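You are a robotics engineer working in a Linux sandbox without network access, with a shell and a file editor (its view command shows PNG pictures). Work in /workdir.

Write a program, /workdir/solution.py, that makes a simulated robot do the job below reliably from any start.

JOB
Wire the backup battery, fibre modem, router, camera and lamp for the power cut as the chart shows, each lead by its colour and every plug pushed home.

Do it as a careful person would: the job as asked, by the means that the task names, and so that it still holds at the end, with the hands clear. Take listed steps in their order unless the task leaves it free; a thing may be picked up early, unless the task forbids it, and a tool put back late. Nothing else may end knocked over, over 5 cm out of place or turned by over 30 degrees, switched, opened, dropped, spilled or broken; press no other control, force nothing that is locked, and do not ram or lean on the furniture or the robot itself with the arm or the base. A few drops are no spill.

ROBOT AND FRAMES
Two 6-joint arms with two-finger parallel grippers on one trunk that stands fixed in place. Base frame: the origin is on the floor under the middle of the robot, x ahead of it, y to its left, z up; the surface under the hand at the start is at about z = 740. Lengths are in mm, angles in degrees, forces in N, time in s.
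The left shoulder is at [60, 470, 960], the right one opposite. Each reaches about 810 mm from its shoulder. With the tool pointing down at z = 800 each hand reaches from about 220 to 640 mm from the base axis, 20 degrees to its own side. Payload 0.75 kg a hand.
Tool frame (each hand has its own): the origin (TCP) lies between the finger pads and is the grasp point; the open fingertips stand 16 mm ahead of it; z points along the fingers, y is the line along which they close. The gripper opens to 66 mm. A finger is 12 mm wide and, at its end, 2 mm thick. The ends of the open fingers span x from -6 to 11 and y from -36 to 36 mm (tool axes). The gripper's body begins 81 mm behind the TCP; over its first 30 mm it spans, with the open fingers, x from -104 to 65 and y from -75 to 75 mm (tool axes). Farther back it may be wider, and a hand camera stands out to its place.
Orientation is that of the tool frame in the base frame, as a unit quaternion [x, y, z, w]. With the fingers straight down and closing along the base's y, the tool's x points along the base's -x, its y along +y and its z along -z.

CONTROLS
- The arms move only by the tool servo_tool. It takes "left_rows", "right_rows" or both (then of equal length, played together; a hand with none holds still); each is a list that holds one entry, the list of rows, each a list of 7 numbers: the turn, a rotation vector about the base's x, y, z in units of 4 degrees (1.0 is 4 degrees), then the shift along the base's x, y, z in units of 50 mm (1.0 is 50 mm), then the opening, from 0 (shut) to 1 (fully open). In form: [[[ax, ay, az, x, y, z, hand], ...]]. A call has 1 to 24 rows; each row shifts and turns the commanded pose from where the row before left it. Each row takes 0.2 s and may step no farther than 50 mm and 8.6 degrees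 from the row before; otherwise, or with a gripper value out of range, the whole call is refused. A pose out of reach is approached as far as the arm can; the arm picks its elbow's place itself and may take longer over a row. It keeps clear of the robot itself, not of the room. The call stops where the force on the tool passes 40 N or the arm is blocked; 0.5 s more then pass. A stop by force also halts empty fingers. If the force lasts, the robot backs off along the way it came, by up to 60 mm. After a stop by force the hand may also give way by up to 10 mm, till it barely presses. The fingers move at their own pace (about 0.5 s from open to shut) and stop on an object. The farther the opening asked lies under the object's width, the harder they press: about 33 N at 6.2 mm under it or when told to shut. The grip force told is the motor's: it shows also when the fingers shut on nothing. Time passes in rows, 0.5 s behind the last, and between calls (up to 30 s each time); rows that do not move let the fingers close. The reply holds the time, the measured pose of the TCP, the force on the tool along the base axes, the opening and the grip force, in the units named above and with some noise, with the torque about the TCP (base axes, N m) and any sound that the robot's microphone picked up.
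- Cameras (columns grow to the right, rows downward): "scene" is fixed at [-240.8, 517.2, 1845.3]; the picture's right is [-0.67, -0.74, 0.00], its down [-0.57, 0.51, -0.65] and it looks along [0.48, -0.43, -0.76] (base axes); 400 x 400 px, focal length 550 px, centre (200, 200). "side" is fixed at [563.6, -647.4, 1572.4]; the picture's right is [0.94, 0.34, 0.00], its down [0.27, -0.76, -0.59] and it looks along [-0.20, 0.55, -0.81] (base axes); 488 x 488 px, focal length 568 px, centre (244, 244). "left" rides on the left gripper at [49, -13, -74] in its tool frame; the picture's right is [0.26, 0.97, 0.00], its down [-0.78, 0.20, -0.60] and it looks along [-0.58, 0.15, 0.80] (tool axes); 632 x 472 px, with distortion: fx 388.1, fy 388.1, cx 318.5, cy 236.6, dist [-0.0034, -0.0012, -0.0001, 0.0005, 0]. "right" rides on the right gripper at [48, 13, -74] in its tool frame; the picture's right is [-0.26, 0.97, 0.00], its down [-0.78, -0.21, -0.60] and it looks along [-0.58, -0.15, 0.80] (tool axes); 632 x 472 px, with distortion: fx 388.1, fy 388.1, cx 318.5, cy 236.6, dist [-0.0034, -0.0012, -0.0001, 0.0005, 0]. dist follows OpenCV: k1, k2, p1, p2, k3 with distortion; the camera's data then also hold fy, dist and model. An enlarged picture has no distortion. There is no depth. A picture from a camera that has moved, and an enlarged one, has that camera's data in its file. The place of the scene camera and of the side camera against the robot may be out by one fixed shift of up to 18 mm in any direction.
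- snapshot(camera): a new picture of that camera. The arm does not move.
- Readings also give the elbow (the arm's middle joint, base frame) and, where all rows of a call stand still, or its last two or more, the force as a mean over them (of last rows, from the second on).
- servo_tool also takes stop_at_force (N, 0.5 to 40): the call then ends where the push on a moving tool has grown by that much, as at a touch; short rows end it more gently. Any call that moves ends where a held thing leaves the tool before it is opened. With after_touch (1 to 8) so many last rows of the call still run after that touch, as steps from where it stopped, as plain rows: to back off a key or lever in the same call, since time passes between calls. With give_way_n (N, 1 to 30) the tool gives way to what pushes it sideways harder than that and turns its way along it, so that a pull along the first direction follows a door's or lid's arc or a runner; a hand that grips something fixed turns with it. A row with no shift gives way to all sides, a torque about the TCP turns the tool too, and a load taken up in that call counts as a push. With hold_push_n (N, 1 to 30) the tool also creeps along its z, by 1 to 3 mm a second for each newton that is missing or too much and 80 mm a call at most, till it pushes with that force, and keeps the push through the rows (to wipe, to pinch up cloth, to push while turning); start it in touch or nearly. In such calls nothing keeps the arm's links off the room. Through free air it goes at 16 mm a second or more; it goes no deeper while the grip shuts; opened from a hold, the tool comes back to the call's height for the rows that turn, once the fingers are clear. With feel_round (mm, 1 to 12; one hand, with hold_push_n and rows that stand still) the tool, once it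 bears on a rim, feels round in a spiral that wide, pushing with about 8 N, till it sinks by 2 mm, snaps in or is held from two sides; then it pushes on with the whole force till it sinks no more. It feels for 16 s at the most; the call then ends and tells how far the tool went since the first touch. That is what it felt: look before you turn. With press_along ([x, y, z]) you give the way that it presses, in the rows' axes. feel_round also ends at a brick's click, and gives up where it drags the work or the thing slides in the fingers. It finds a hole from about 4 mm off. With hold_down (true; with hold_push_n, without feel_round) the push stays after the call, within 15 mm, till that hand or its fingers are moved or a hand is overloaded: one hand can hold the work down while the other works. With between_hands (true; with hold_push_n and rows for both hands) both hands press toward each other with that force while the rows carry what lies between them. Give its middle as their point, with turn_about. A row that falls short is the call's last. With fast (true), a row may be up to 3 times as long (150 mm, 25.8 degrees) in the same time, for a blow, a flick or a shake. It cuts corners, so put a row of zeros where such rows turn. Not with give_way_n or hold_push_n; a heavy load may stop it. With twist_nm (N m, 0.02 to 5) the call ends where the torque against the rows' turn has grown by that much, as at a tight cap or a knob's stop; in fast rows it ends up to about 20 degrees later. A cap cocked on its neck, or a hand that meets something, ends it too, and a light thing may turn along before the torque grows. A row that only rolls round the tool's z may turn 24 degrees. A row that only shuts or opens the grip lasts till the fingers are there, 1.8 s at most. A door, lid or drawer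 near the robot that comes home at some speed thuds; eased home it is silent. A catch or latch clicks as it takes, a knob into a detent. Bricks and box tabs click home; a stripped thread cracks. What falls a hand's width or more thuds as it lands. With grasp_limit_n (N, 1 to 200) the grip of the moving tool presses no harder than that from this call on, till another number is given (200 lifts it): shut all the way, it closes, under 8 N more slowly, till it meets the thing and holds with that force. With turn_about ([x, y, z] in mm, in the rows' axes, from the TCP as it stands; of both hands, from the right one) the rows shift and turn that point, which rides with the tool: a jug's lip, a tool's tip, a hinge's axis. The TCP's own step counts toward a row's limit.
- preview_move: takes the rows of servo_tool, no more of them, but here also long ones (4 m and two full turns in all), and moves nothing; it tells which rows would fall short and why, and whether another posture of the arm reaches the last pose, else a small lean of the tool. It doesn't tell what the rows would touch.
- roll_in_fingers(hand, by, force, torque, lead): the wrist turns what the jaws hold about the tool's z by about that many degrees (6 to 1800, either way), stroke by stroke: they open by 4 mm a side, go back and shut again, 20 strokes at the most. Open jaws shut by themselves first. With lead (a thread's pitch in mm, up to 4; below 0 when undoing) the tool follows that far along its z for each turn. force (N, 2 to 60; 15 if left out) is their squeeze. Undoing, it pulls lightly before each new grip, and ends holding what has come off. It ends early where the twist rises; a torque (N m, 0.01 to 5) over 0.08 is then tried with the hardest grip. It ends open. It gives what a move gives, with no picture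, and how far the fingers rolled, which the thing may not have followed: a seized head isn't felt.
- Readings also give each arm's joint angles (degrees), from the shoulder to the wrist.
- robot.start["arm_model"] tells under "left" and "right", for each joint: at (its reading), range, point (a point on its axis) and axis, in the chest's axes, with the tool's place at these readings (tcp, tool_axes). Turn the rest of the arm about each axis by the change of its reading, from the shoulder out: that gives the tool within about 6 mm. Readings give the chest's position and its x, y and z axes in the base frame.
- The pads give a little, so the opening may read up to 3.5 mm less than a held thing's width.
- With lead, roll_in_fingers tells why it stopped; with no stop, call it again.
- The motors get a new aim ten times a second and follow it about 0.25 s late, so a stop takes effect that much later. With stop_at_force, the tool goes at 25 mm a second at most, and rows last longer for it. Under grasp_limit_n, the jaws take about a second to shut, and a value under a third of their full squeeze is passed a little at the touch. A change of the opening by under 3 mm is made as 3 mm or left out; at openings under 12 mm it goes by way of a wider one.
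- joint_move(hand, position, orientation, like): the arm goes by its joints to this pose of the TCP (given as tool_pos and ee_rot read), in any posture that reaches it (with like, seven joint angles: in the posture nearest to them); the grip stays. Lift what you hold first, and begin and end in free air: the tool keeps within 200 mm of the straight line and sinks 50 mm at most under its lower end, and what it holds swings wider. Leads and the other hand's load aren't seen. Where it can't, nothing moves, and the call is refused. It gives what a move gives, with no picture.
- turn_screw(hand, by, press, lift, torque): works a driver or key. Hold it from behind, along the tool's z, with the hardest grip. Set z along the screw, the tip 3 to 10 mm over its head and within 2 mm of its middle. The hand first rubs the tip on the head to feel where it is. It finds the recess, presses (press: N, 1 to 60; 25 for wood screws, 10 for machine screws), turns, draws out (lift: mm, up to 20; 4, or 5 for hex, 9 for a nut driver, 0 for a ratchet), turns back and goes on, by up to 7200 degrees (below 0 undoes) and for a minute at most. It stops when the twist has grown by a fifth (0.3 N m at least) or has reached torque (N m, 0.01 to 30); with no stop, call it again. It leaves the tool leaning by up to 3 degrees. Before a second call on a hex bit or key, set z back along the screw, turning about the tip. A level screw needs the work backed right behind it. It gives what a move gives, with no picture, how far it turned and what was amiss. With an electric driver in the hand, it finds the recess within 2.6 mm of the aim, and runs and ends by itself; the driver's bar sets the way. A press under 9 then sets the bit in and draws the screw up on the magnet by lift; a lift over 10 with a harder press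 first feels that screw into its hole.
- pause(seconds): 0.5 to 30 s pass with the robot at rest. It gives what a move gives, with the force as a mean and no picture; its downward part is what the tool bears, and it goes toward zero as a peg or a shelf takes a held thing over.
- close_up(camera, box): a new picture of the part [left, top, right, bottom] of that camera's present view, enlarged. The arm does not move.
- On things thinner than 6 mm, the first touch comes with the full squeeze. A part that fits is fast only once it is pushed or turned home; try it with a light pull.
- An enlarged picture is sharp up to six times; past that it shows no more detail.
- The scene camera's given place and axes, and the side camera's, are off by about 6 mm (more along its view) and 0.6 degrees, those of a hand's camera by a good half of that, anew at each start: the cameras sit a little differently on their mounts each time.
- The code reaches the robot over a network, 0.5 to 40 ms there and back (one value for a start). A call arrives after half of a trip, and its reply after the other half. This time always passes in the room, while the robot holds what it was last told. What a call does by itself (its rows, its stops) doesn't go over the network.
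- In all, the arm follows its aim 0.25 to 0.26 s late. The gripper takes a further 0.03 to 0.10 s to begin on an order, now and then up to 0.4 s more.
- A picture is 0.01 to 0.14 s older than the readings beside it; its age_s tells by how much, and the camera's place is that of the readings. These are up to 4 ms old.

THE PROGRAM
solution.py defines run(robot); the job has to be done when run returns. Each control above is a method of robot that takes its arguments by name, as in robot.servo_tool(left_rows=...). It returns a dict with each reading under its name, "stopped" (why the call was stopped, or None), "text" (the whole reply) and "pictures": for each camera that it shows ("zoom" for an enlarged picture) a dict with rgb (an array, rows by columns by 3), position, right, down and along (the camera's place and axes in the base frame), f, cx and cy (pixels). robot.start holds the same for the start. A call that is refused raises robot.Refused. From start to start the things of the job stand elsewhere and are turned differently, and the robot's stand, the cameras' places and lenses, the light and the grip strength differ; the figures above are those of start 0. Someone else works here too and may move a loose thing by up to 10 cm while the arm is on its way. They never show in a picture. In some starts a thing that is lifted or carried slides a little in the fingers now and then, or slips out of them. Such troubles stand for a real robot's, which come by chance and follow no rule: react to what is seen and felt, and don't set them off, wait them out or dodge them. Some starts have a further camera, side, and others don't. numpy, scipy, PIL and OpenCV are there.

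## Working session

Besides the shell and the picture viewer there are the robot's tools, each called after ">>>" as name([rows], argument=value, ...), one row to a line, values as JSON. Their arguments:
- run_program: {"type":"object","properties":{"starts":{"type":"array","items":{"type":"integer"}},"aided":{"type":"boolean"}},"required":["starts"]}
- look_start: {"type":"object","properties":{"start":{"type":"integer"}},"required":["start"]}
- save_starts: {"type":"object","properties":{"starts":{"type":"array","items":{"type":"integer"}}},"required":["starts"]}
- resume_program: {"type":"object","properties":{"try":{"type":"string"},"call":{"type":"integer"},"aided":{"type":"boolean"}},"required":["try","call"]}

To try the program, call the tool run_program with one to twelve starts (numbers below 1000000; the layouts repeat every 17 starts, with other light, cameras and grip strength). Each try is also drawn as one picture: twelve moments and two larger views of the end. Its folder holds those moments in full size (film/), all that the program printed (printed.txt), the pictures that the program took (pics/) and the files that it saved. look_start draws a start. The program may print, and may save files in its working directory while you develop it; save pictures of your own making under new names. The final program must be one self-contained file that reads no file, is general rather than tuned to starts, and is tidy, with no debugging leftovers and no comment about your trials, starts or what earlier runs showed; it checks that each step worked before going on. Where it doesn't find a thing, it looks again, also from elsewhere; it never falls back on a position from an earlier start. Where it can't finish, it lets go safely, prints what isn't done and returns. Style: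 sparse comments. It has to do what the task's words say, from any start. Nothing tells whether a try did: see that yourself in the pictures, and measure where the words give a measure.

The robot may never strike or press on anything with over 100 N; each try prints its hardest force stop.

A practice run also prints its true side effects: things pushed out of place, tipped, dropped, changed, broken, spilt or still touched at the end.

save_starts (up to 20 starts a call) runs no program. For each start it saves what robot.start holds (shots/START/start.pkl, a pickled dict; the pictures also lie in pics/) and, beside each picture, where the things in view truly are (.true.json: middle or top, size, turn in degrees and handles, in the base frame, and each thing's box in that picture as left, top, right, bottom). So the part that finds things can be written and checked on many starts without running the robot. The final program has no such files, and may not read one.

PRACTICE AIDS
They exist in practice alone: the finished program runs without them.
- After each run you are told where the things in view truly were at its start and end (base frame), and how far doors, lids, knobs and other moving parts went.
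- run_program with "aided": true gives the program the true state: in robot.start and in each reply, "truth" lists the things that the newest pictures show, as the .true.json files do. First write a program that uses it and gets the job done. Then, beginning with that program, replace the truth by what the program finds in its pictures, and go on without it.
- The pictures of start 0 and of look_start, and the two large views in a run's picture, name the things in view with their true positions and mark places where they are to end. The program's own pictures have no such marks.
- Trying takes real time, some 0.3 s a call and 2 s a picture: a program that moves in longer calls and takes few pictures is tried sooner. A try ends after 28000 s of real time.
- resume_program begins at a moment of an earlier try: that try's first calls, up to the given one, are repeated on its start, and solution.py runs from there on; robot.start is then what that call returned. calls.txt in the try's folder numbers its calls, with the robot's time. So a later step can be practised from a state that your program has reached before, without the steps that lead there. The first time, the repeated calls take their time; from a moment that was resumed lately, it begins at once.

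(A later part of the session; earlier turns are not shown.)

```bash
cd /workdir; cat src/f_plan.py src/d_space.py
```

```text
# back: from the plug's front to the fingertips; rise: their height over its underside; flip: 180 to face the cable
Hold = namedtuple('Hold', 'back pitch roll rise flip play')
# spot: where to lay the plug instead of plugging it in; foot: where to lay the far plug if the whole lead is lifted;
# release: the hold at the spot, which is rolled so that a tipped plug comes to lie flat
Plan = namedtuple('Plan', 'cost arm plug hold socket spot foot release', defaults=(None,) * 3)
FINGERTIP = np.array([3.5, 0, 16])
FIRM_HOLDS = [Hold(back, pitch, roll, .7, 0, play) for back in (12, 9, 16) for pitch in (25, 20, 30, 15, 35, 40, 45)
              for roll in (0, -10, 10) for play in (6, 3)]
PLAIN_HOLDS = [hold for hold in FIRM_HOLDS if (hold.back, hold.roll, hold.play) == (12, 0, 6)]
LOOSE_HOLDS = [Hold(back, pitch, roll, rise, flip, play)
               for back, rise in ((12, .7), (5, .7), (18, .7), (12, 4.3), (30, .3), (42, 0)) for pitch in (10, -10, 30)
               for roll in (0, -15, 15, -30, 30) for flip in (0, 180) for play in (6, 3)
               if back != 30 or (pitch > 0) == (flip == 0)]
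BOOT_HOLDS = [Hold(31, pitch, roll, .3, 0, play) for pitch in (30, 20, 40)
              for roll in (0, -20, 20, -30, 30, -40, 40) for play in (6, 3)]
ASKEW, TIPPED, MOST_ROLL = 12, 60, 45
REACH_ACROSS = 85
MOST_STRIKES = 3
CAUGHT = 80


def held_width(kind, hold):
    length, width, _ = KINDS[kind].body
    return width if hold.back < length + 3 else 6 if hold.back < length + 14 else 4


def opening_for(kind, hold):
    return held_width(kind, hold) + 2 * hold.play


def on_body(hold):
    return hold.back < 25


def meets(plug, hold):
    """Whether the higher of two slanted fingers still meets the plug as they shut."""
    height, width = height_of(plug), held_width(plug.kind, hold)
    if on_body(hold) and abs(plug.roll) > ASKEW:
        return hold.play < 4 and hold.rise < 1 and abs(hold.roll) < 20
    return hold.rise + (width + hold.play) * abs(np.sin(np.radians(hold.roll))) < min(height, (height + width) / 2, 10) - 2.5


def grasp_pose(plug, hold):
    """The tool's pose for a hold on a plug that lies on the table; a hold on the body follows its slope and roll."""
    slope = np.degrees(np.arcsin(plug.pose.R[2, 0]))
    roll = np.clip(plug.roll, -MOST_ROLL, MOST_ROLL) * (abs(plug.roll) > ASKEW)
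    way = on_body(hold) * (-1 if hold.flip else 1)
    axes = hand_axes(plug.pose.yaw + hold.flip, hold.pitch + way * slope, hold.roll + way * roll)
    above = hold.rise + 5 * abs(axes[2, 0]) + opening_for(plug.kind, hold) / 2 * abs(axes[2, 1])
    return Pose(plug.pose([-hold.back, 0, 0]) + UP * (above - height_of(plug) / 2) - axes @ FINGERTIP, axes)


def nominal_in_hand(kind, hold):
    """A plug's pose in the tool's frame once the fingers have squared it."""
    plug = Plug(1, None, kind, Pose(np.zeros(3), np.eye(3)))
    return grasp_pose(plug, hold._replace(roll=0)).inverse()


def gate_pose(arm, mouth, in_hand):
    """The tool's pose before a socket from which the camera sees its mouth, and the held plug against the bare board."""
    behind, _, above = in_hand.local(arm.mount.p)
    rise = np.clip(75 * (above - 5) / -behind - 26, -5, 20)
    return (mouth @ in_hand.inverse()).shifted(mouth.R @ [-75, -17 * arm.sign, rise])


def backed_off(tool, distance):
    return tool.shifted(-tool.R[:, 2] * distance)


def cheapest(plans):
    return min(filter(None, plans), key=lambda plan: plan.cost, default=None)


def strip(pose, along, across):
    """Points on both sides of a pose's x axis, 1 mm apart unless the ranges give a step."""
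    x, y = np.meshgrid(np.arange(*along), np.r_[np.arange(*across), -np.arange(*across)], indexing='ij')
    return pose(np.stack([x, y, 0 * x], -1))


def pieces(mask, least_area):
    _, numbers, stats, _ = cv2.connectedComponentsWithStats(mask.astype(np.uint8))
    return numbers * (stats[numbers, cv2.CC_STAT_AREA] >= least_area)


class Planner:
    """Chooses from the map of the table what to do next, with which arm and by which hold."""

    def __init__(self, board):
        self.board, self.known = board, {}
        self.labels = self.loop_distance = self.crowding = self.on_top = None
        self.setbacks, self.steps, self.strikes = [], Counter(), Counter()

    def study(self, colour):
        """Works out how far each cell is from the loops of the other plugged leads, and how crowded it is."""
        others = (self.labels >= 0) & (self.labels != COLOURS.index(colour))
        loops = others & np.isin(self.labels, [COLOURS.index(socket.colour) for socket in self.board.filled])
        loops &= pieces(cv2.dilate(loops.astype(np.uint8), disc(3)), 600) > 0
        self.loop_distance = np.minimum(cv2.distanceTransform((~loops).astype(np.uint8), cv2.DIST_L2, 3), 40)
        self.crowding = sum(100 * cv2.blur(others.astype(np.float32), size) for size in ((49, 35), (97, 67)))
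        self.crowding += 40 - self.loop_distance

    def cells(self, image, points, outside=UNSEEN):
        index = (self.board.pose.local(points)[..., :2] - ZONE[0::2]).round().astype(int)
        inside = ((index >= 0) & (index < image.shape)).all(-1)
        index = np.clip(index, 0, np.array(image.shape) - 1)
        return np.where(inside, image[index[..., 0], index[..., 1]], outside)

    def patch(self, pose, along, across):
        return self.cells(self.labels, strip(pose, along, across))

    def near_loop(self, pose, along, half_width):
        return self.cells(self.loop_distance, strip(pose, along, (.5, half_width)), 40).min() < 3

    def covered(self, plug, hold):
        """Whether a loop lies on the part of a plug that would stand out ahead of the fingers."""
        kind = KINDS[plug.kind]
        return self.near_loop(plug.pose, (-hold.back, kind.tip[0]), kind.body[1] / 2)

    def pieces_of(self, colour):
        return pieces((self.labels == COLOURS.index(colour)) | (self.labels == SHADED) & (colour == 'black'), 40)

    def unbroken(self, plugs):
        """Whether the map shows a lead all the way from plug to plug and clear of all loops, so that nothing lies over it."""
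        parts = self.pieces_of(plugs[0].colour)
        first, second = self.cells(parts, [plug.pose([-12, 0, 0]) for plug in plugs])
        return first == second > 0 and self.loop_distance[parts == first].min() > 4

    def trapped(self, plug):
        """Whether a plug has slid under a loop, which then cuts its lead in two on the map."""
        parts = self.pieces_of(plug.colour)
        own = parts == max(1, np.median(self.cells(parts, strip(plug.pose, (-20, 0), (.5, 4)))))
        ends = [cv2.dilate(part.astype(np.uint8), disc(5)) > 0 for part in (own, (parts > 0) & ~own)]
        cuts = ends[0] & ends[1] & (self.loop_distance < 2)
        return self.cells(cuts, strip(plug.pose, (-110, -8), (.5, 50)), False).any()

    def outlook(self, pose, first):
        """A cost for where a plug is dragged or pushed to when the other end of its lead goes into a socket."""
        drag = np.linalg.norm(pose.p - self.board.mouth(first).p) + 55 - LEAD_LENGTHS[first.colour]
        rest = -drag if drag > 0 else min(-drag / 4, 30)
        along = np.r_[rest - np.array([40, 15, -10]), np.linspace(0, rest, 4) - 12]
        costs = self.cells(self.crowding, pose(np.outer(along, [1, 0, 0])), 50)
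        return costs[:3].mean() + costs[3:].mean() / 3 + abs(rest) / 20

    def lying(self, plug, x, y, yaw):
        return self.board.pose @ Pose([x, y, KINDS[plug.kind].body[2] / 2], heading(yaw))

    def clutter(self, plug, hold):
        """A cost for the other cables that the fingers would land on or pinch; loops count most."""
        half, own = held_width(plug.kind, hold) / 2, COLOURS.index(plug.colour)
        on_top, middle, beside = (self.patch(plug.pose, (-hold.back - 6, -hold.back + 7), across)
                                  for across in ((.5, half - 1), (.5, half + 3), (half + 3, half + hold.play + 3.5)))
        area = ((middle >= 0) & (middle != own)).sum() + (beside >= 0).sum()
        if hold.rise > 4:
            area = .1 * area + ((on_top >= 0) & (on_top != own)).sum()
        caught = self.near_loop(plug.pose, (-hold.back - 8, -hold.back + 9), half + hold.play + 3)
        return area + CAUGHT * caught + 20 * self.covered(plug, hold) + 150 * ((on_top == own).mean() < .25)

    def strain(self, arm, tools, opening, needed=3., own=None):
        """A cost for poses near the arm's limits or near an obstacle; infinite if there is no room."""
        slack = min(arm.slack(tool) for tool in tools)
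        room = min(clearance(self.board, tool, opening, own=own) for tool in tools) if slack > 0 else 0
        if slack <= 0 or room < needed or np.ptp([arm.solve(tool)[3] for tool in tools]) > np.radians(70):
            return np.inf
        return max(0, 12 - slack) + max(0, 7 - room)

    def plugging_strain(self, arm, socket, hold):
        key = arm.side, socket, hold.back, hold.pitch, frozenset(self.board.filled)
            mouth, in_hand = self.board.mouth(socket), nominal_in_hand(socket.kind, hold)
            home = mouth @ in_hand.inverse()
            ways = [home, home.shifted(mouth.R[:, 0] * -30), gate_pose(arm, mouth, in_hand)]
            self.known[key] = self.strain(arm, ways, KINDS[socket.kind].body[1] + 6, 1.5, socket)

    def picking_strain(self, arm, plug, hold):
        tool = grasp_pose(plug, hold)
        ways = [tool, backed_off(tool, 30), backed_off(tool, 30).shifted(UP * 30)]
        return self.strain(arm, ways, opening_for(plug.kind, hold))

    def twists(self, arm, plug, hold, goal, release):
        """Whether carrying a plug to a pose would put a turn into its cable."""
        return arm.long_way_round(grasp_pose(plug, hold), grasp_pose(plug._replace(pose=goal), release))

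    def convenient(self, spot, socket):
        """Whether some arm can take a plug from a spot to its socket with room to spare, even if it lies a little turned."""
        key = socket, *spot.p.round(), round(spot.yaw), frozenset(self.board.filled)
            plugs = [Plug(1, socket.colour, socket.kind, spot.varied(np.r_[0, 0, 0, 0, 0, yaw])) for yaw in (0, -15, 15)]
            self.known[key] = any(self.plugging_strain(arm, socket, hold) < 12
                                  and all(self.picking_strain(arm, plug, hold) < 8 for plug in plugs)
                                  for arm in self.board.arms for hold in PLAIN_HOLDS)

    def penalty(self, socket, arm, hold):
        """A cost for doing again what has failed before."""
        return sum(8 * ((failed.arm, failed.hold.back) == (arm, hold.back)) + 4 * (failed.hold.pitch == hold.pitch)
                   for failed in self.setbacks if failed.socket == socket)

    def ranked(self, plug, socket, arms, holds, awkwardness):
        """Arms and holds with what they cost before the reach is checked, cheapest first."""
        clutter, options = {}, []
        for arm, hold in itertools.product(arms, [hold for hold in holds if meets(plug, hold)]):
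            key = hold.back, hold.rise, hold.play
            if key not in clutter:
                clutter[key] = self.clutter(plug, hold)
            options.append((awkwardness(hold) + clutter[key] + self.penalty(socket, arm, hold), arm, hold))
        return sorted(options, key=lambda option: option[0])

    def direct(self, plug, socket, arms, limit=35.):
        """A plan to take a plug straight to its socket."""
        def awkwardness(hold):
            return {12: 0, 9: 3, 16: 11}[hold.back] + abs(hold.pitch - 25) / 3 + abs(hold.roll) + 6 - hold.play

        holds = [hold for hold in FIRM_HOLDS if KINDS[plug.kind].round or not hold.roll]
        best = Plan(limit, None, plug, None, socket)
        for cost, arm, hold in self.ranked(plug, socket, arms, holds, awkwardness):
            cost += self.plugging_strain(arm, socket, hold) if cost < best.cost else 0
            cost += self.picking_strain(arm, plug, hold) if cost < best.cost else 0
            if cost < best.cost and not self.twists(arm, plug, hold, self.board.mouth(socket), hold._replace(roll=0)):
                best = best._replace(cost=cost, arm=arm, hold=hold)
        return best if best.arm else None

    def loose_holds(self, plug, socket, arm, flips=(0, 180)):
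        """The best few plans for taking a plug that is only to be moved, cheapest first."""
        def awkwardness(hold):
            return (abs(hold.back - 12) / 3 + abs(hold.pitch - 15) / 8 + abs(hold.roll) / 4 + hold.rise * 2 + hold.flip / 30
                    + 6 - hold.play)

        holds = [hold for hold in LOOSE_HOLDS if hold.flip in flips]
        if abs(plug.roll) > TIPPED:
            holds = [hold for hold in BOOT_HOLDS if abs(folded(hold.roll - plug.roll)) < MOST_ROLL + 12]
        ranked = self.ranked(plug, socket, [arm], holds, awkwardness)
        plans = (Plan(cost + self.picking_strain(arm, plug, hold), arm, plug, hold, socket) for cost, _, hold in ranked)
        return sorted(itertools.islice((plan for plan in plans if plan.cost < np.inf), 8), key=lambda plan: plan.cost)

    def put_at(self, plans, spot, foot=None):
        """The cheapest of some plans when the plug is to be laid down at a spot."""
        for plan in plans:
            release, laid = plan.hold, plan.plug._replace(pose=spot, roll=0)
            if abs(plan.plug.roll) > TIPPED:
                roll = np.clip(folded(plan.hold.roll - plan.plug.roll), -MOST_ROLL, MOST_ROLL)
                release = plan.hold._replace(roll=roll, rise=2 + abs(plan.hold.pitch) / 8, play=3)
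            strain = self.picking_strain(plan.arm, laid, release)
            if strain < 8 and (foot or not self.twists(plan.arm, plan.plug, plan.hold, spot, release)):
                return plan._replace(cost=plan.cost + strain, spot=spot, foot=foot, release=release)
        return None

    def spots(self, plug, socket):
        """Free places for a plug with a cost for each, cheapest first."""
        own, start, mouth = COLOURS.index(plug.colour), self.board.pose.inverse() @ plug.pose, self.board.mouth(socket)
        anchors = [self.board.mouth(other)([-35, 0, 0]) for other in self.plugged(plug.colour)]
        places = []
        for x, y, yaw in itertools.product(range(-190, -60, 15), range(-400, 360, 20), range(-90, 91, 30)):
            spot, moved = self.lying(plug, x, y, yaw), np.hypot(x - start.p[0], y - start.p[1])
            taut = any(np.linalg.norm(spot([-35, 0, 0]) - anchor) > LEAD_LENGTHS[plug.colour] - 115 for anchor in anchors)
            if 25 < moved < 420 and not taut:
                cells, turned = self.patch(spot, (-40, 20, 2), (1, 22, 2)), abs((yaw - start.yaw + 180) % 360 - 180)
                crowding = ((cells >= 0) & (cells != own)).sum() / 3 + (cells == UNSEEN).mean() * 20
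                crowding += self.cells(self.crowding, spot([-12, 0, 0]), 50) / 2
                places.append((crowding + moved / 25 + turned / 15 + np.linalg.norm(spot.p - mouth.p) / 50, spot))
        return sorted(places, key=lambda place: place[0])

    def shifting(self, plans):
        """Completes one of some plans for taking a plug with a place nearby where it is easy to take."""
        for cost, spot in self.spots(plans[0].plug, plans[0].socket) if plans else []:
            plan = self.put_at(plans, spot)
            if plan and self.convenient(spot, plan.socket):
                return plan._replace(cost=plan.cost + cost)
        return None

    def lanes(self, plan, near, far):
        """Where an arm can lay a lead out toward the other side: a cost, the held plug's place and the far plug's."""
        span, way = LEAD_LENGTHS[plan.plug.colour], -plan.arm.sign
        last, lanes = way * REACH_ACROSS - self.board.pose.p[1], []
        for x, y, slant in itertools.product(range(-200, -109, 10), range(-420, 361, 20), range(-60, 61, 20)):
            slack = max(0, way * (y - last) + span)
            end = np.array([x + slant + .5 * slack, y + way * (span - slack)])
            if slack < 240 and -220 <= end[0] <= -100 and -420 < end[1] < 360:
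                spot = self.lying(plan.plug, *end, way * (90 - min(slack / 2, 70)))
                foot = self.lying(plan.plug, x, y, -90 * way)
                at_spot, at_foot = self.cells(self.crowding, [spot([-12, 0, 0]), foot([-20, 0, 0])], 50)
                cost = min(at_spot + self.outlook(foot, near), at_foot + self.outlook(spot, far)) + (at_spot + at_foot) / 4
                lanes.append((cost + slack / 4 + (abs(x + 160) + abs(end[0] + 160)) / 30, spot, foot))
        return sorted(lanes, key=lambda lane: lane[0])

    def laying(self, plans):
        """Completes one of some plans for taking a plug with a lane for its whole lead."""
        if not plans:
            return None
        socket = plans[0].socket
        near, far = sorted((socket, mate_of(socket)), key=lambda end: plans[0].arm.sign * place_of(end))
        extra = 45 * (near.kind != socket.kind) + 10 * sum(failed.socket == socket for failed in self.setbacks)
        for cost, spot, foot in self.lanes(plans[0], near, far):
            plan = self.convenient(foot, far) and self.convenient(spot, near) and self.put_at(plans, spot, foot)
            if plan:
                return plan._replace(cost=plan.cost + cost + extra)
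        return None

    def regrips(self, plug, socket):
        """Plans for taking hold of a plug in its socket, cheapest first."""
        plans = [Plan(self.plugging_strain(arm, socket, hold) + abs(hold.pitch - 25) / 3 + self.penalty(socket, arm, hold),
                      arm, plug, hold, socket) for arm in self.board.arms for hold in PLAIN_HOLDS]
        return sorted((plan for plan in plans if plan.cost < np.inf), key=lambda plan: plan.cost)

    def plugged(self, colour):
        return [socket for socket in SOCKETS if socket.colour == colour and socket in self.board.filled]

    def pairs(self, colour):
        """A lead's plugs on the table with the sockets that they are meant for, from left to right."""
        sockets = [socket for socket in SOCKETS if socket.colour == colour and socket not in self.board.filled]
        plugs = find_plugs(self.labels, colour, self.board)[:len(sockets)]
        if len({socket.kind for socket in sockets}) == 2:
            plugs.sort(key=lambda plug: -(self.patch(plug.pose, (-22, 0), (.5, 10)) == COLOURS.index(colour)).sum())
            if len(plugs) == 1:
                sockets = [socket for socket in sockets if socket.kind == plugs[0].kind]
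        elif len(plugs) == len(sockets):
            plugs.sort(key=lambda plug: -plug.pose.p[1])
        else:
            sockets = sockets[::1 if plugs and plugs[0].pose.yaw > 0 else -1]
        return [(plug._replace(kind=socket.kind), socket) for plug, socket in zip(plugs, sockets)]

    def first_end(self, colour, pairs):
        """Lays a lead out afresh unless it lies on top, the right way round and so that both ends will be easy to take."""
        plugs, arms = [plug for plug, _ in pairs], self.board.arms
        plans = filter(None, (self.direct(plug, socket, arms) for plug, socket in pairs))
        plan = cheapest(plan._replace(cost=plan.cost + sum(self.outlook(plug.pose, plan.socket) for plug in plugs
                                                           if plug is not plan.plug)) for plan in plans)
        easy = len(plugs) == 2 and plan and plan.cost < 40 and self.unbroken(plugs)
        amiss = self.steps[colour] < 8 and (len(plugs) < 2 or plugs[0].pose.p[1] < plugs[1].pose.p[1])
        if amiss or self.strikes[colour] >= MOST_STRIKES or not (easy or colour == self.on_top):
            return cheapest(self.laying(self.loose_holds(plug, socket, arm, [0])) for plug, socket in pairs for arm in arms)
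        return plan

    def second_end(self, colour, pairs, first):
        """Takes a lead's second plug to its socket or to a better place. If it is caught, the lead is begun anew."""
        arms = self.board.arms
        if colour == self.on_top and self.strikes[colour] < MOST_STRIKES:
            if not pairs:
                return None
            plug, socket = pairs[0]
            plan = (self.direct(plug, socket, arms)
                    or cheapest(self.shifting(self.loose_holds(plug, socket, arm)) for arm in arms))
            if plan and plan.cost < CAUGHT and not self.trapped(plug):
                return plan
        regrips = self.regrips(Plug(1, colour, first.kind, self.board.mouth(first)), first)
        return cheapest(self.laying([plan for plan in regrips if plan.arm is arm]) for arm in arms)

    def plan_for(self, colour):
        self.study(colour)
        pairs, plugged = self.pairs(colour), self.plugged(colour)
        print('   lead', colour, self.strikes[colour], [(round(plug.score, 2), plug.kind, *self.board.pose.local(plug.pose.p)[:2].round().tolist(), round(plug.pose.yaw)) for plug, _ in pairs])  #D
        if plugged:
            return self.second_end(colour, pairs, plugged[0])
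        return self.first_end(colour, pairs) or cheapest(self.shifting(self.loose_holds(plug, socket, arm))
                                                         for plug, socket in pairs for arm in self.board.arms)

    def next_plan(self):
        """Finishes a lead before the next, and takes those near the board before loops hang over them."""
        def begun(colour):
            return colour == self.on_top or bool(self.plugged(colour))

        def turn_of(colour):
            rows = np.r_[0, np.nonzero(self.labels == COLOURS.index(colour))[0]]
            return self.steps[colour] // 12, colour != self.on_top, not begun(colour), -np.percentile(rows, 70)

        for colour in sorted((colour for colour in COLOURS if len(self.plugged(colour)) < 2), key=turn_of):
            plan = self.plan_for(colour)
            if plan or begun(colour):
                self.steps[colour] += 1
                self.strikes[colour] += 1
                self.on_top = colour if colour == self.on_top else None
                return plan
        return None

    def revised(self, plan, plug):
        """A plan of the same sort for a plug that has been seen from close by."""
        self.study(plug.colour)
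        arm, socket = plan.arm, plan.socket if plug.kind == plan.socket.kind else mate_of(plan.socket)
        if (plan.foot or socket != plan.socket) and abs(plug.roll) <= TIPPED:
            return self.laying(self.loose_holds(plug, socket, arm, [0]))
        ready = abs(plug.roll) <= TIPPED and (plan.spot is None or plug.colour == self.on_top)
        plan = ready and self.direct(plug, socket, [arm], 42) or self.shifting(self.loose_holds(plug, socket, arm))
        return None if plan and plan.cost >= CAUGHT and self.plugged(plug.colour) else plan


def device_boxes():
    boxes = [(0, device.depth, device.y - device.width / 2, device.y + device.width / 2, 0, device.height)
             for device in DEVICES.values()]
    router, camera, lamp = (DEVICES[name].y for name in ('ROUTER', 'CAMERA', 'LAMP'))
    return boxes + [(0, 115, -383, 383, 0, 26), (80, 100, router - 75, router + 75, 0, 130),
                    (16, 74, camera - 21, camera + 21, 0, 124), (17, 65, lamp - 23, lamp + 23, 145, 185),
                    (45, 65, lamp - 6, lamp + 6, 0, 160)]


# the devices, the chart behind them and the neighbouring work place, as x, y and z ranges in the board frame
FIXED_BOXES = device_boxes() + [(120, 400, -300, 400, 0, 330), (-300, 400, -900, -490, 0, 260)]
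ROBOT_BODY = (-400, 168, -700, 700, 0, 905)


def corners(box):
    return np.array(list(itertools.product(box[0:2], box[2:4], box[4:6])), float)


def wire_frame(vertices):
    """Points along the edges and across the faces of a body with eight corners."""
    steps = np.array([s for s in itertools.product(*[np.linspace(0, 1, 6)] * 3) if 0 in s or 1 in s])
    weights = np.array([np.prod(np.where(corner, steps, 1 - steps), 1) for corner in itertools.product((0, 1), repeat=3)])
    return weights.T @ np.asarray(vertices, float)


HAND_BODY = np.vstack([
    wire_frame(corners((-24, 24, -77, 77, -96, -69))), wire_frame(corners((38, 64, -25, 25, -93, -68))),
    wire_frame(corners((-38, 24, -26, 26, -225, -96))),
    wire_frame([(x, y, z) for (x, z) in ((-106, -98), (-116, -119), (-45, -117), (-70, -138)) for y in (-26, 26)])])
FINGER = np.vstack([wire_frame([(x, y, z) for z, xs, ys in pair for x in xs for y in ys]) for pair in (
    ((16, (-4, 6), (0, 2.5)), (-42, (-31, 33), (3, 24))), ((-42, (-31, 33), (3, 24)), (-69, (-22, 22), (4, 26))))])


def hand_points(opening):
    finger = FINGER + [0, opening / 2, 0]
    return np.vstack([HAND_BODY, finger, finger * [1, -1, 1]])


def distance_to_boxes(points, boxes):
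    boxes = np.asarray(boxes, float)
    roughly = np.maximum(boxes[:, 0::2] - points.max(0), points.min(0) - boxes[:, 1::2]).max(1)
    if roughly.min() > 40:
        return 40
    boxes = boxes[roughly <= 40]
    gaps = np.maximum(boxes[:, 0::2] - points[:, None], points[:, None] - boxes[:, 1::2])
    return min(40, (np.linalg.norm(np.maximum(gaps, 0), axis=2) + np.minimum(gaps.max(2), 0)).min())


def clearance(board, tool, opening, load=np.zeros((0, 3)), own=None):
    """How far a hand keeps from the devices, the plugs in all sockets but its own and the robot, and its body from the table."""
    boxes, points = list(FIXED_BOXES), tool(np.vstack([hand_points(opening), load]))
    for socket in board.filled - {own}:
        y = place_of(socket)
        boxes.append((-38, 0, y - 9, y + 9, SOCKET_HEIGHT - 7, SOCKET_HEIGHT + 6))
    local = board.pose.local(points)
    return min(distance_to_boxes(local, boxes), distance_to_boxes(points, [ROBOT_BODY]), local[:len(HAND_BODY), 2].min() + 6)
```

```bash
cd /workdir; cat src/e_table.py; cat exp/jam.py exp/v3.py exp/full.py exp/cont.py exp/at.py; cat build.py
```

```text
COLOURS = list(LEAD_LENGTHS)
UNSEEN, SHADED, BARE = -3, -2, -1
ROUNDING = 1.5
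WOOD_TINT = np.float32([1, .58, .32])
HELD_SPREAD = np.array([1.2, .4, .7, 2, 3, 1.5])
LYING_SPREAD = np.array([3, 3, 1.5, 3, 3, 8])
HOVER_SPREAD = np.array([2, 2, 2, 4, 5, 4])
SEATED_SPREAD = np.array([6, .8, .5, 1, 2, 3])
FIT_REACHES = (4, 2.5, 1.5, .8)
ZONE = (-278, -3, -500, 410)


def disc(radius):
    return cv2.getStructuringElement(cv2.MORPH_ELLIPSE, (2 * radius + 1,) * 2)


def zone_grid(height):
    x, y = np.meshgrid(np.arange(ZONE[0], ZONE[1]), np.arange(ZONE[2], ZONE[3]), indexing='ij')
    return np.stack([x, y, np.full(x.shape, height)], -1).astype(float)


def colourfulness(rgb, colour, wood):
    """Above zero where a pixel is more like a lead of that colour than like wood of that brightness."""
    red, green, blue = np.moveaxis(np.log(rgb + 8.), -1, 0)
    light = red - np.log(wood + 8.)
    if colour == 'black':
        return np.minimum(-light - .6, np.minimum(.5 + red - green, .5 + red - blue))
    if colour == 'white':
        return np.minimum(np.minimum(blue - red + .5, light - .1), np.minimum(.2 + red - green, .25 + red - blue))
    if colour == 'yellow':
        overexposed = rgb[..., 1] > 246
        return np.minimum(np.minimum(green - blue - np.where(overexposed, .2, .65), .29 - abs(red - green)), light + .1)
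    if colour == 'red':
        return np.minimum(red - green - 1, light + .4)
    return np.minimum(blue - red - .35, blue - green) if colour == 'blue' else np.minimum(green - red - .2, green - blue)


def label_table(view, board, most_slant=1.5):
    """A picture as a map of the table at 1 mm a cell: the index of a lead's colour, BARE or UNSEEN."""
    grid = board.pose(zone_grid(5))
    rgb = view.sample(view.rgb, grid).astype(np.float32)
    free = 1 - view.finger_mask(1.5)
    for socket in board.filled:
        around = board.mouth(socket)(corners((-34, 0, -11, 11, -8, 8)))
        if view.camera.local(around)[:, 2].min() > 20:
            cv2.fillConvexPoly(free, cv2.convexHull(view.pixels(around).round().astype(np.int32)), 0)
    free[:2] = free[-2:] = free[:, :2] = free[:, -2:] = 0
    ray = grid - view.camera.p
    seen = (view.sample(free, grid) > 0) & (np.linalg.norm(ray, axis=-1) < most_slant * -ray[..., 2])
    seen &= grid[..., 0] > ROBOT_BODY[1] + 15
    red = rgb[..., 0] + 8
    wooden, wood = (seen & like_wood(rgb)).astype(np.float32), np.full(red.shape, view.wood + 8, np.float32)
    for size in (30, 9):
        wooden *= red > .6 * wood
        wood = (cv2.GaussianBlur(red * wooden, (0, 0), size) + wood * .02) / (cv2.GaussianBlur(wooden, (0, 0), size) + .02)
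    scores = np.array([colourfulness(rgb, colour, wood - 8) for colour in COLOURS])
    labels = np.where(seen, np.where(scores.max(0) > 0, scores.argmax(0), BARE), UNSEEN).astype(np.int8)
    contrast, black = np.linalg.norm(rgb - wood[..., None] * WOOD_TINT, axis=-1), labels == COLOURS.index('black')
    brightness = rgb.max(-1)
    for index in range(len(COLOURS)):
        own = labels == index
        labels[own & ~black & (brightness < .42 * cv2.dilate(brightness * own, disc(4)))] = SHADED
        labels[own & (contrast < .5 * cv2.dilate(contrast * own, disc(2)))] = BARE
    distance = cv2.distanceTransform(((labels < 0) | black).astype(np.uint8), cv2.DIST_L2, 3)
    redness = np.where(black, red / (rgb[..., 2] + 8), 9).astype(np.float32)
    neutral = cv2.dilate(cv2.erode((redness < 1.8).astype(np.uint8), np.ones((2, 2))), disc(1)) > 0
    brown = cv2.erode(redness, disc(3)) > 2.3
    labels[black & ((distance < 4.5) & ~neutral | (distance < 11.5) & brown)] = SHADED
    return labels


def plug_template(kind, yaw, radius):
    """Weights for a plug seen from above, about the middle of its body: positive on it, negative around it."""
    length, width, _ = KINDS[kind].body
    x, y = np.mgrid[-radius:radius + 1, -radius:radius + 1]
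    along, across = np.moveaxis(np.stack([x, y], -1) @ heading(yaw)[:2, :2], -1, 0)
    behind = -along - length / 2
    body = (abs(along) < length / 2) & (abs(across) < width / 2 + .5)
    tail = (behind >= 0) & (behind < 16) & (abs(across) < np.where(behind < 10, 3, 2))
    around = (abs(across) < width / 2 + 7) & (along < length / 2 + 14) & (behind < 12) & ~body & ~tail
    around &= (along < 0) | (abs(across) > KINDS[kind].tip[1] / 2 + 1) | (along > length / 2 + KINDS[kind].tip[0] + 1)
    ahead = (along > length / 2 + 2) & (along < length / 2 + 16) & (abs(across) < 3)
    flanks = body & (abs(across) > 3)
    parts = (.75, flanks), (.25, tail), (-1, around), (-.1, ahead)
    return sum(weight * part / part.sum() for weight, part in parts).astype(np.float32)


# pose: at the body's front face, with x along the plug; roll: how far the plug is rolled about that x from lying flat
Plug = namedtuple('Plug', 'score colour kind pose roll', defaults=(0.,))


def height_of(plug):
    _, width, height = KINDS[plug.kind].body
    return width * abs(np.sin(np.radians(plug.roll))) + height * abs(np.cos(np.radians(plug.roll)))


def resting(plug, **changes):
    """A plug of another kind or roll in the same place on the table."""
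    other = plug._replace(**changes)
    return other._replace(pose=plug.pose.shifted(UP * (height_of(other) - height_of(plug)) / 2))


def find_plugs(labels, colour, board, radius=30):
    """The plugs of one colour on a map, best first."""
    own = labels == COLOURS.index(colour)
    doubtful = (labels == UNSEEN) | (labels >= 0) | ((labels == SHADED) & (colour == 'black'))
    evidence = np.pad(np.where(own, 1, .3 * doubtful).astype(np.float32), radius + 8, constant_values=.3)
    thick = cv2.morphologyEx(own.astype(np.uint8), cv2.MORPH_OPEN, disc(3))
    fullness = cv2.blur(thick.astype(np.float32), (13, 13))
    kinds, found = {socket.kind for socket in SOCKETS if socket.colour == colour}, []
    templates = {(kind, yaw): plug_template(kind, yaw, radius) for kind in kinds for yaw in range(-180, 180, 6)}
    for _ in range(12):
        row, column = np.unravel_index(fullness.argmax(), fullness.shape)
        if fullness[row, column] < .4:
            break
        cv2.circle(fullness, (int(column), int(row)), 14, 0, -1)
        patch = evidence[row:row + 2 * radius + 17, column:column + 2 * radius + 17]
        matches = {key: cv2.minMaxLoc(cv2.matchTemplate(patch, template, cv2.TM_CCORR)) for key, template in templates.items()}
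        (kind, yaw), (_, score, _, (right, down)) = max(matches.items(), key=lambda match: match[1][1])
        length, _, height = KINDS[kind].body
        middle = Pose([row + down - 8 + ZONE[0], column + right - 8 + ZONE[2], height / 2], heading(yaw))
        found.append(Plug(score, colour, kind, board.pose @ middle.shifted(middle.R[:, 0] * length / 2)))
    found.sort(key=lambda plug: -plug.score)
    return [plug for k, plug in enumerate(found) if plug.score > .5 and all(apart(plug, other) for other in found[:k])]


def apart(one, other):
    offset = other.pose.local(one.pose([-11, 0, 0])) + [11, 0, 0]
    return abs(offset[0]) > 19 or abs(offset[1]) > 10


def plug_parts(kind):
    """The vertices of a plug's body and of its boot; x points along the plug from the body's front face."""
    (length, width, height), rounding = KINDS[kind].body, ROUNDING
    angles = np.linspace(0, 2 * np.pi, 32, endpoint=False) + .01
    ring = np.c_[0 * angles, np.cos(angles), np.sin(angles)]
    core = (ring if KINDS[kind].round else np.sign(ring)) * [0, width / 2 - rounding, height / 2 - rounding]
    body = [core + rounding * np.cos(slope) * ring + [end + way * rounding * (np.sin(slope) - 1), 0, 0]
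            for end, way in ((0, 1), (-length, -1)) for slope in np.radians([0, 30, 60, 90])]
    return np.vstack(body), np.vstack([ring * 3.5 - [length, 0, 0], ring * 2.5 - [length + 10, 0, 0]])


def outline(view, pose, kind):
    """Points on a plug's visible outline, in its own frame, and the outward directions there in the picture."""
    parts = plug_parts(kind)
    pixels = [view.pixels(pose(part)).astype(np.float32) for part in parts]
    scale, points, normals = view.lens.focal[0] / view.camera.local(pose.p)[2], [], []
    for k, part in enumerate(parts):
        order = cv2.convexHull(pixels[k], returnPoints=False)[:, 0]
        order = np.r_[order, order[0]]
        steps = np.diff(pixels[k][order], axis=0)
        way = np.r_[0, np.cumsum(np.linalg.norm(steps, axis=1))]
        stops = np.arange(0, way[-1], .7 * scale)
        places = np.transpose([np.interp(stops, way, coordinate) for coordinate in part[order].T])
        tangents = steps[np.searchsorted(way, stops, 'right') - 1]
        other = cv2.convexHull(pixels[1 - k])
        free = np.array([cv2.pointPolygonTest(other, tuple(pixel), True) < -.8 * scale for pixel in view.pixels(pose(places))])
        free &= places[:, 0] > -KINDS[kind].body[0] - 9
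        points.append(places[free])
        normals.append(tangents[free, ::-1] * [1, -1])
    normals = np.vstack(normals)
    return np.vstack(points), normals / np.linalg.norm(normals, axis=1, keepdims=True), scale


def find_edges(view, pose, colour, kind, reach):
    """Looks across a plug's outline, up to reach mm, for the place where its colour ends."""
    points, normals, scale = outline(view, pose, kind)
    pixels, step = view.pixels(pose(points)), max(.08, .4 / scale)
    side = int(max(.5, 2 / scale) / step)
    offsets = np.arange(-int(reach / step) - side, int(reach / step) + side + 1) * step
    lines = (pixels[:, None] + normals[:, None] * offsets[:, None] * scale).astype(np.float32)
    fingers = view.finger_mask(.3, (1, -1) if colour == 'black' else (1,))
    hidden = cv2.remap(fingers, lines, None, cv2.INTER_NEAREST, borderValue=1)
    smooth = cv2.GaussianBlur(view.rgb.astype(np.float32), (0, 0), max(.7, .12 * scale))
    profiles = cv2.remap(smooth, lines, None, cv2.INTER_LINEAR)
    likeness = np.tanh(colourfulness(profiles, colour, view.wood) / .25)
    slope = np.linalg.norm(np.gradient(np.sqrt(profiles + 8), axis=1), axis=2)
    drop = likeness[:, :-2 * side] - likeness[:, 2 * side:]
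    drop[likeness[:, :-2 * side] < -.3] = 0
    merit = np.clip(drop, 0, .8) * slope[:, side:-side] * (1 - .5 * (offsets[side:-side] / reach) ** 2)
    rows, best = np.arange(len(points)), merit.argmax(1) + side
    visible = hidden[:, len(offsets) // 2] == 0
    found = visible & (drop[rows, best - side] > .35) & (hidden[rows, best] == 0)
    before, peak, after = (slope[rows, best + k] for k in (-1, 0, 1))
    shift = offsets[best] + step * np.clip((before - after) / (2 * np.minimum(before + after - 2 * peak, -1e-6)), -1, 1)
    return points[found], normals[found] / scale, (pixels + normals * shift[:, None] * scale)[found], visible.sum()


def fit_plug(views, plug, spread, reaches=FIT_REACHES, first_change=np.zeros(6)):
    """Fits a plug's outline in the pictures. Spread tells how well it is known beforehand (mm and degrees about its
    middle); the new score is the share of its outline that is seen in place."""
    middle, change = Pose([-KINDS[plug.kind].body[0] / 2, 0, 0], np.eye(3)), np.zeros(6)
    roll = Pose(np.zeros(3), heading(0, 0, plug.roll))

    def moved(change):
        return plug.pose @ middle.varied(first_change + change) @ middle.inverse()

    def gaps(change):
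        pose = moved(change) @ roll
        return [((view.pixels(pose(points)) - places) * normals).sum(1)
                for view, (points, normals, places, _) in zip(views, edges)]

    def misses(change):
        errors = np.concatenate(gaps(change)) / (.2 * reach)
        return np.r_[.5 * errors / np.sqrt(1 + errors ** 2), change / spread]

    for reach in reaches:
        edges = [find_edges(view, moved(change) @ roll, plug.colour, plug.kind, reach) for view in views]
        change = least_squares(misses, change, x_scale=spread, xtol=1e-3, ftol=1e-4).x
    score = min((abs(gap) < .45).sum() / max(edge[3], 20) for gap, edge in zip(gaps(change), edges))
    show_fit(views, plug._replace(score=score, pose=moved(change)), first_change + change, edges)  #D
    return plug._replace(score=score, pose=moved(change))


def fit_rolled(views, plug, spread, reaches):
    """Fits a plug on the table together with its roll."""
    if KINDS[plug.kind].round:
        return fit_plug(views, plug, spread, reaches)
    fitted = fit_plug(views, plug, np.r_[spread[:3], 4 if abs(plug.roll) < 10 else 12, spread[4:]], reaches)
    tilt = np.degrees(np.arctan2(*fitted.pose.R[2, 1:]))
    return fitted._replace(pose=fitted.pose.varied(np.r_[0, 0, 0, -tilt, 0, 0]), roll=folded(plug.roll + tilt))


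def fit_lying(view, plug, spread, reaches):
    """Fits a plug on the table; if that goes badly, also as rolled over in other ways."""
    best = fit_rolled([view], plug, spread, reaches)
    for roll in (0, 90, 40, -40):
        if best.score < .7 and not KINDS[plug.kind].round and abs(folded(roll - plug.roll)) > 15:
            other = fit_rolled([view], resting(plug, roll=roll), spread, reaches)
            best = other if other.score > (max(best.score + .15, .55) if roll else best.score) else best
    return best


def fit_held(view, plug):
    """Fits a plug between the fingers, where it may sit askew or have slid."""
    best = plug._replace(score=-1)
    for shift, pitch in ((0, 0), (3, 0), (-3, 0), (0, 10), (0, -10)):
        if best.score < .9:
            other = fit_plug([view], best, HELD_SPREAD, (3, 2, 1.2, .8), np.array([shift, 0, 0, 0, pitch, 0]))
            best = other if other.score > best.score + .06 else best
    return best
def run(robot):
    import traceback
    def clock_of(run, call):
        return float([l for l in open(f'/workdir/runs/{run}/calls.txt') if l.split()[0] == str(call)][0].split()[1])
    RUN, CALL = min(CASES, key=lambda c: abs(clock_of(*c) - robot.start['clock']))
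    robot = Recorder(robot); sys.stdout = open('dbg.txt', 'w', buffering=1); t = time.time()
    try:
        job, more = restore(robot, RUN, CALL)
        trial(job, more['plan'], more['mouth'], more['in_hand'])
    except Exception: print(traceback.format_exc()[-500:])
    finally: print('time', time.time() - t, robot.calls); robot.save(); sys.stdout.flush()


def peek(job, plan, mouth, in_hand):
    arm = plan.arm
    held = plan.plug._replace(pose=arm.tool() @ in_hand)
    view = arm.zoom(np.vstack([held.pose(corners((-36, 10, -12, 12, -9, 9))), mouth(corners((0, 0, -14, 14, -10, 22)))]))
    held = fit_held(view, held)
    print('   PEEK', round(held.score, 2), 'in hand', in_hand.local(view.tool.local(held.pose.p)), np.degrees(turn_between(np.eye(3), in_hand.R.T @ view.tool.R.T @ held.pose.R)),
          'at mouth', mouth.local(held.pose.p), np.degrees(turn_between(np.eye(3), mouth.R.T @ held.pose.R)))
CASES = [('033_start62', 238), ('033_start58', 264), ('033_start57', 209), ('033_start58', 620), ('033_start63', 454)]


def trial(job, plan, mouth, in_hand):
    print(plan.socket, plan.arm.side, tuple(plan.hold))
    global checkpoint
    checkpoint = lambda *a, **k: None
    job.plug_in(plan, in_hand)
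    job.check(plan.socket)
plain_run = run


def run(robot):
    import traceback
    robot = Recorder(robot); t = time.time()
    sys.stdout = open('dbg.txt', 'w', buffering=1)
    try:
        plain_run(robot)
    except Exception:
        print(traceback.format_exc())
    finally:
        print('time', time.time() - t, robot.calls); robot.save(); sys.stdout.flush()


plain_calibrate = Job.calibrate


def calibrate_and_chart(job, arm):
    plain_calibrate(job, arm)
    if arm.side == 'left':
        job.travel(arm, Pose([300, 130, 930], hand_axes(-10, 25)))
        cv2.imwrite('chart.png', arm.zoom(job.board.pose([[150, -150, 130], [150, 150, 330], [150, 150, 130], [150, -150, 330]])).rgb[..., ::-1])


Job.calibrate = calibrate_and_chart
def run(robot):
    import traceback
    global CALL_CAP
    def clock_of(run, call):
        return float([l for l in open(f'/workdir/runs/{run}/calls.txt') if l.split()[0] == str(call)][0].split()[1])
    RUN, CALL, more = min(CASES, key=lambda c: abs(clock_of(c[0], c[1]) - robot.start['clock']))
    robot = Recorder(robot); sys.stdout = open('dbg.txt', 'w', buffering=1); t = time.time()
    CALL_CAP = CALL + more
    print('resumed', RUN, CALL)
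    try:
        job, _ = restore(robot, RUN, CALL)
        for a in job.arms: a.__dict__.setdefault('heard_pop', False)
        job.wire(); job.finish()
    except Exception: print(traceback.format_exc()[-300:])
    finally: print('time', time.time() - t, robot.calls); robot.save(); sys.stdout.flush()
CASES = [('033_start57', 354, 520), ('033_start55', 795, 560), ('033_start61', 927, 500)]
#!/usr/bin/env python3
# build.py final | dev [extra files]
import sys,glob,re
mode=sys.argv[1]
text=''.join(open(f).read() for f in sorted(glob.glob('/workdir/src/*.py')))
if mode=='final':
    text=''.join(l for l in text.splitlines(True) if not l.rstrip().endswith('#D'))
else:
    text+='\n\n'+open('/workdir/dbg.py').read()
    for f in sys.argv[2:]: text+='\n\n'+open(f).read()
open('/workdir/lib.py' if mode=='lib' else '/workdir/solution.py','w').write(text)
```

```bash
cd /workdir; timeout 200 python3 t53.py 046 | cut -c1-230; cat dbg.py | head -80
```

```text
66 F9Vl:20/23!S! B9Vr:20/19b!b!b!b!Sb! R12Vl:18/24S B12Vr:18/25S
67 R12Vl:18/21S B9Vr:20/29b!b!b!Sf! F9Vl:20/25!!S! BUSBAr:20/19S
68 R12Vl:20/29S! B12Vr:20/28b!Sb! R12Vl:18/20S RLANl:20/28S CLANr:20/24S F9Vl:20/25!!!S!
69 B9Vr:20/29b!b!b!b!b!b! B9Vr:20/23b!b!b! F9Vl:18/21S B9Vr:20/34b!b!b!b!b!b! B9Vr:20/24b!b!b! B9Vr:20/26b!b!b!b! B9Vl:20/18b!b!b!b!b!b! F9Vl:20/24!!S! B12Vr:20/24Sb! R12Vl:20/21!b!b!b!Sb!
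70 B9Vr:18/22S F9Vl:20/22S
71 RWANl:20/24S B12Vr:20/25S! R12Vl:20/28b!b!b!Sb! BUSBBr:18/20S L5Vr:18/14S BUSBAr:20/24S B9Vr:18/28S F9Vl:20/21S! BUSBAr:20/21S
72 R12Vl:18/23S B12Vr:20/28S F9Vl:20/25S!
73 B12Vl:20/23b!b!b!b!Sb! R12Vl:20/21!!!!b!b! R12Vl:20/24!!!!Sf! F9Vl:20/19!!!!!! F9Vl:20/19!!S! B9Vl:20/21Sb! F9Vl:20/22!!!S!
74 B12Vr:18/21S B12Vr:20/21S B12Vr:20/26S! R12Vl:20/31Sb!
75 B9Vr:20/34b!Sb! B12Vr:20/28Sb! R12Vl:20/28!Sb! BUSBBr:20/25! BUSBBr:20/33f!b!f!b!f!f! BUSBBr:20/30!f!b!f!b!b! B12Vr:20/22S R12Vl:20/30S R12Vl:18/23S B12Vr:20/25S
76 B12Vr:20/28b!Sb! R12Vl:20/30S! B9Vr:20/31b!Sb! F9Vl:20/19S CLANr:18/23S
77 B12Vr:18/25S R12Vl:20/27!!b!b!b!f! R12Vl:20/25!!b!b!b!b! R12Vl:20/28!!b!f!f!b! R12Vl:20/29!!!b!b! R12Vl:20/26!S! F9Vl:20/25!!!!f!S! B9Vl:18/22S
import pickle, time, os, sys
np.set_printoptions(precision=2, suppress=True, linewidth=190)
LOG = []
CALL_CAP = 2400


def note(arm, reply):
    extra = [l for l in reply['text'].split('\n') if not l.startswith(('left_', 'right_', 'chest', 'clock', 'stops so far')) and 'joints allow' not in l]
    if extra or reply['stopped']:
        print('  NOTE', getattr(arm.robot, 'calls', 0), reply['clock'], reply['stopped'], extra)
    LOG.append(('move', getattr(arm.robot, 'calls', 0), arm.side, arm.command.copy(), arm.q.copy(), arm.sag.copy(), arm.force.copy(), arm.width))


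class Recorder:
    def __init__(self, robot):
        self.inner, self.start, self.calls, self.record, self.truth = robot, robot.start, 0, [], robot.start.get('truth')
        self.Refused = robot.Refused

    def __getattr__(self, name):
        if name.startswith('__') or name == 'inner':
        def call(**kw):
            self.calls += 1
            if self.calls > CALL_CAP: raise RuntimeError('call cap')
            reply = getattr(self.inner, name)(**kw)
            light = dict(reply)
            if 'pictures' in light:
                light['pictures'] = {k: dict({a: b for a, b in v.items() if a != 'rgb'}, png=cv2.imencode('.png', np.ascontiguousarray(v['rgb']), [cv2.IMWRITE_PNG_COMPRESSION, 1])[1]) for k, v in reply['pictures'].items()}
            if reply.get('truth'):
                self.truth = reply['truth']
            self.record.append((self.calls, name, kw, light))
            return reply
        return call

    def save(self):
        pickle.dump(dict(start=self.start, record=self.record, log=LOG), open('log.pkl', 'wb'))
        ims = [im for f in FITS for im in f]
        for k in range(0, len(ims), 16):
            page = (ims[k:k + 16] + [np.zeros_like(ims[0])] * 16)[:16]
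            cv2.imwrite(f'fits{k // 16}.jpg', np.vstack([np.hstack(page[i:i + 4]) for i in range(0, 16, 4)]))


FITS = []


def show_fit(views, plug, change, edges):
    print(f'   fit {views[-1].call} v{len(views)} {plug.colour} {plug.kind} {plug.score:.2f}', change, round(plug.roll))
    ims = []
    for v, e in zip(views, edges):
        P = plug.pose @ Pose(np.zeros(3), heading(0, 0, plug.roll)); pts, n, scale = outline(v, P, plug.kind); u = v.pixels(P(pts)); c = v.pixels(plug.pose([-13, 0, 0]))
        k = 7 / scale; M = np.array([[-k, 0, 160 + k * c[0]], [0, -k, 140 + k * c[1]]])
        im = cv2.warpAffine((255 * (v.rgb / 255.) ** .7).astype('u1')[..., ::-1].copy(), M, (320, 280), flags=cv2.INTER_LINEAR)
        for p in u @ M[:, :2].T + M[:, 2]: cv2.circle(im, tuple((p * 8).astype(int)), 5, (255, 0, 255), -1, cv2.LINE_AA, 3)
        for p in e[2] @ M[:, :2].T + M[:, 2]: cv2.circle(im, tuple((p * 8).astype(int)), 5, (255, 255, 0), -1, cv2.LINE_AA, 3)
        cv2.putText(im, f'{v.call} {plug.kind} {plug.score:.2f}', (3, 14), 0, .5, (255, 255, 255)); ims.append(im)
    FITS.append(ims)


def checkpoint(job, **more):
    robot = job.robot
    views, job.board.sightings, fit = job.board.sightings, [], job.board.__dict__.pop('fit', None)
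    job.__dict__.pop('views', None)
    state = dict(job={k: v for k, v in job.__dict__.items() if k not in ('robot', 'arms', 'board', 'planner')}, state=job.board.state, more=more, filled=job.board.filled,
                 planner=dict(labels=job.planner.labels, setbacks=job.planner.setbacks, steps=dict(job.planner.steps), strikes=dict(job.planner.strikes), on_top=job.planner.on_top),
                 arms=[{k: v for k, v in a.__dict__.items() if k != 'robot'} for a in job.arms])
    job.board.sightings = views
    pickle.dump(flatten(state, job), open(f'ck{robot.calls}.pkl', 'wb')); print('CHECKPOINT', robot.calls)


def flatten(x, job):
    if isinstance(x, Pose): return ('@Pose', x.p, x.R)
    if isinstance(x, Arm): return ('@Arm', job.arms.index(x))
    if hasattr(x, '_fields'): return ('@' + type(x).__name__, *[flatten(v, job) for v in x])
    if isinstance(x, dict): return ('@dict', [(flatten(k, job), flatten(v, job)) for k, v in x.items()])
    if isinstance(x, set): return ('@set', [flatten(v, job) for v in x])
    if isinstance(x, (list, tuple)): return type(x)(flatten(v, job) for v in x)
    return x


def unflatten(x, job):
```

```bash
cd /workdir; sed -n '/def press/,/def pull_out/p' src_old7/g_job.py; sed -n '/def bend/,/def grip/p' src_old7/b_arm.py; cat pp.py t53.py
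```

```text
    def press(self, plan, mouth, in_hand, lead, force, capped=True):
        """Presses a held plug along its socket's axis, or pulls if the force is negative. Returns how deep its tip is."""
        arm, axis = plan.arm, mouth.R[:, 0]
        tip = in_hand([KINDS[plan.socket.kind].tip[0], 0, 0])
        ahead = mouth.local(arm.tool()(in_hand.p))[0] + np.sign(force)
        command = arm.joints_for((mouth @ in_hand.inverse()).shifted(axis * ahead)) + lead + arm.bend(tip, axis, force, capped)
        arm.send([(arm.command + command) / 2, command, command] if capped else [command, arm.command])
        print('   push', force, mouth.local(arm.tool()(tip)), np.degrees(turn_between(mouth.R, (arm.tool() @ in_hand).R)), arm.force, arm.width)  #D
        return mouth.local(arm.tool()(tip))[0]

    def push_home(self, plan, mouth, in_hand, lead):
        """Pushes harder and harder till the plug is heard to snap in, then eases off. Tells whether it did."""
        arm, length = plan.arm, KINDS[plan.socket.kind].tip[0]
        arm.heard_snap = False
        try:
            for force in PUSH_FORCES:
                depth = self.press(plan, mouth, in_hand, lead, force)
                on_rim = force >= 12 and depth < .17 * length
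                if arm.heard_snap or on_rim or depth > length + 3 or np.linalg.norm(arm.force) > 35:
                    break
            for more in (12, 22):
                if not arm.heard_snap and .4 * length < depth < length + 3:
                    depth = self.press(plan, mouth, in_hand, lead, force + more, capped=False)
        except Trouble as trouble:
            print(trouble)
        self.press(plan, mouth, in_hand, lead, 0)
        return arm.heard_snap

    def pull_out(self, plan, mouth, in_hand):
    def bend(self, point, direction, force, capped=True):
        """How far to command the joints beyond their place to press along a direction through a point on the tool.
        What the soft first joint cannot give is made up by a slight side load."""
        tool, jacobian = self.chain(self.q + self.offset)
        levers = jacobian[:3].T + np.cross(jacobian[3:].T, tool.R @ point)
        straight, sideways = (levers @ way / 1000 / STIFFNESS for way in (direction * force, np.cross(UP, direction)))
        most = MOST_LAG / max(np.linalg.norm(levers[0]), 610) if capped else np.inf
        return straight - sideways * (straight[0] - np.clip(straight[0], -most, most)) / sideways[0]

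    def grip(self, opening):
import sys,re
# pp.py RUN:call ...  pushes after a PLAN call
for a in sys.argv[1:]:
    run,c=a.split(':'); import glob; run=glob.glob(f'runs/*{run}')[-1] if 'start' not in run else 'runs/'+run
    L=open(f'{run}/dbg.txt').read().split('\n'); i=next(k for k,l in enumerate(L) if l.startswith(f'PLAN {c} '))
    print('==',a); n=0
    for l in L[i+1:]:
        if l.startswith('PLAN'): break
        t=l.strip()
        if t.startswith('held'):
            n+=1; print(re.sub(r' +',' ',t))
            if n>1: break
        elif t.startswith('push') and not t.startswith(('push -','push 3 ','push 7 ','push 14','push 18')) or t.startswith('grip'): print(re.sub(r' +',' ',t))
        elif 'NOTE' in t: print('   ','S'*('snap' in t)+'b'*('blocked' in t)+'f'*('passed its' in t),end=' ')
import re,sys,glob,numpy as np,collections
vec=lambda s:[np.array([float(x) for x in v.split()]) for v in re.findall(r'\[(.*?)\]',s)]
for f in sorted(sum((glob.glob(f'runs/{a}_start*/dbg.txt') for a in sys.argv[1:]),[])):
    L=open(f).read().split('\n'); plan=None; out=[]
    for i,l in enumerate(L):
        if l.startswith('PLAN'): plan=l; n=0
        if l.startswith('   held'):
            j=i+1; s=''; last=0; F=0
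            while j<len(L) and not L[j].startswith(('   held','PLAN','   gap','TROUBLE')):
                if 'NOTE' in L[j]:
                    s+=('S' if 'snap' in L[j] else '')+('b' if 'blocked' in L[j] else '')+('f' if 'passed its limit' in L[j] else '')
                m=re.match(r'   push (\d+\.?\d*) ',L[j])
                if m and float(m[1])>0:
                    if float(m[1])>last+3: s+='!'
                    else: last=float(m[1]); F=np.linalg.norm(vec(L[j])[2]); d=vec(L[j])[0][0]
                if m and float(m[1])==0: break
                j+=1
            dev=re.search(r"device='(\w+)', label='([\w ]+)'",plan); side=re.search(r'(left|right) \(',plan)[1][0]
            if last>=18: out.append(f"{dev[1][0]}{dev[2].replace(' ','')}{side}:{last:.0f}/{F:.0f}{s}")
    print(f[14:16],' '.join(out))
```

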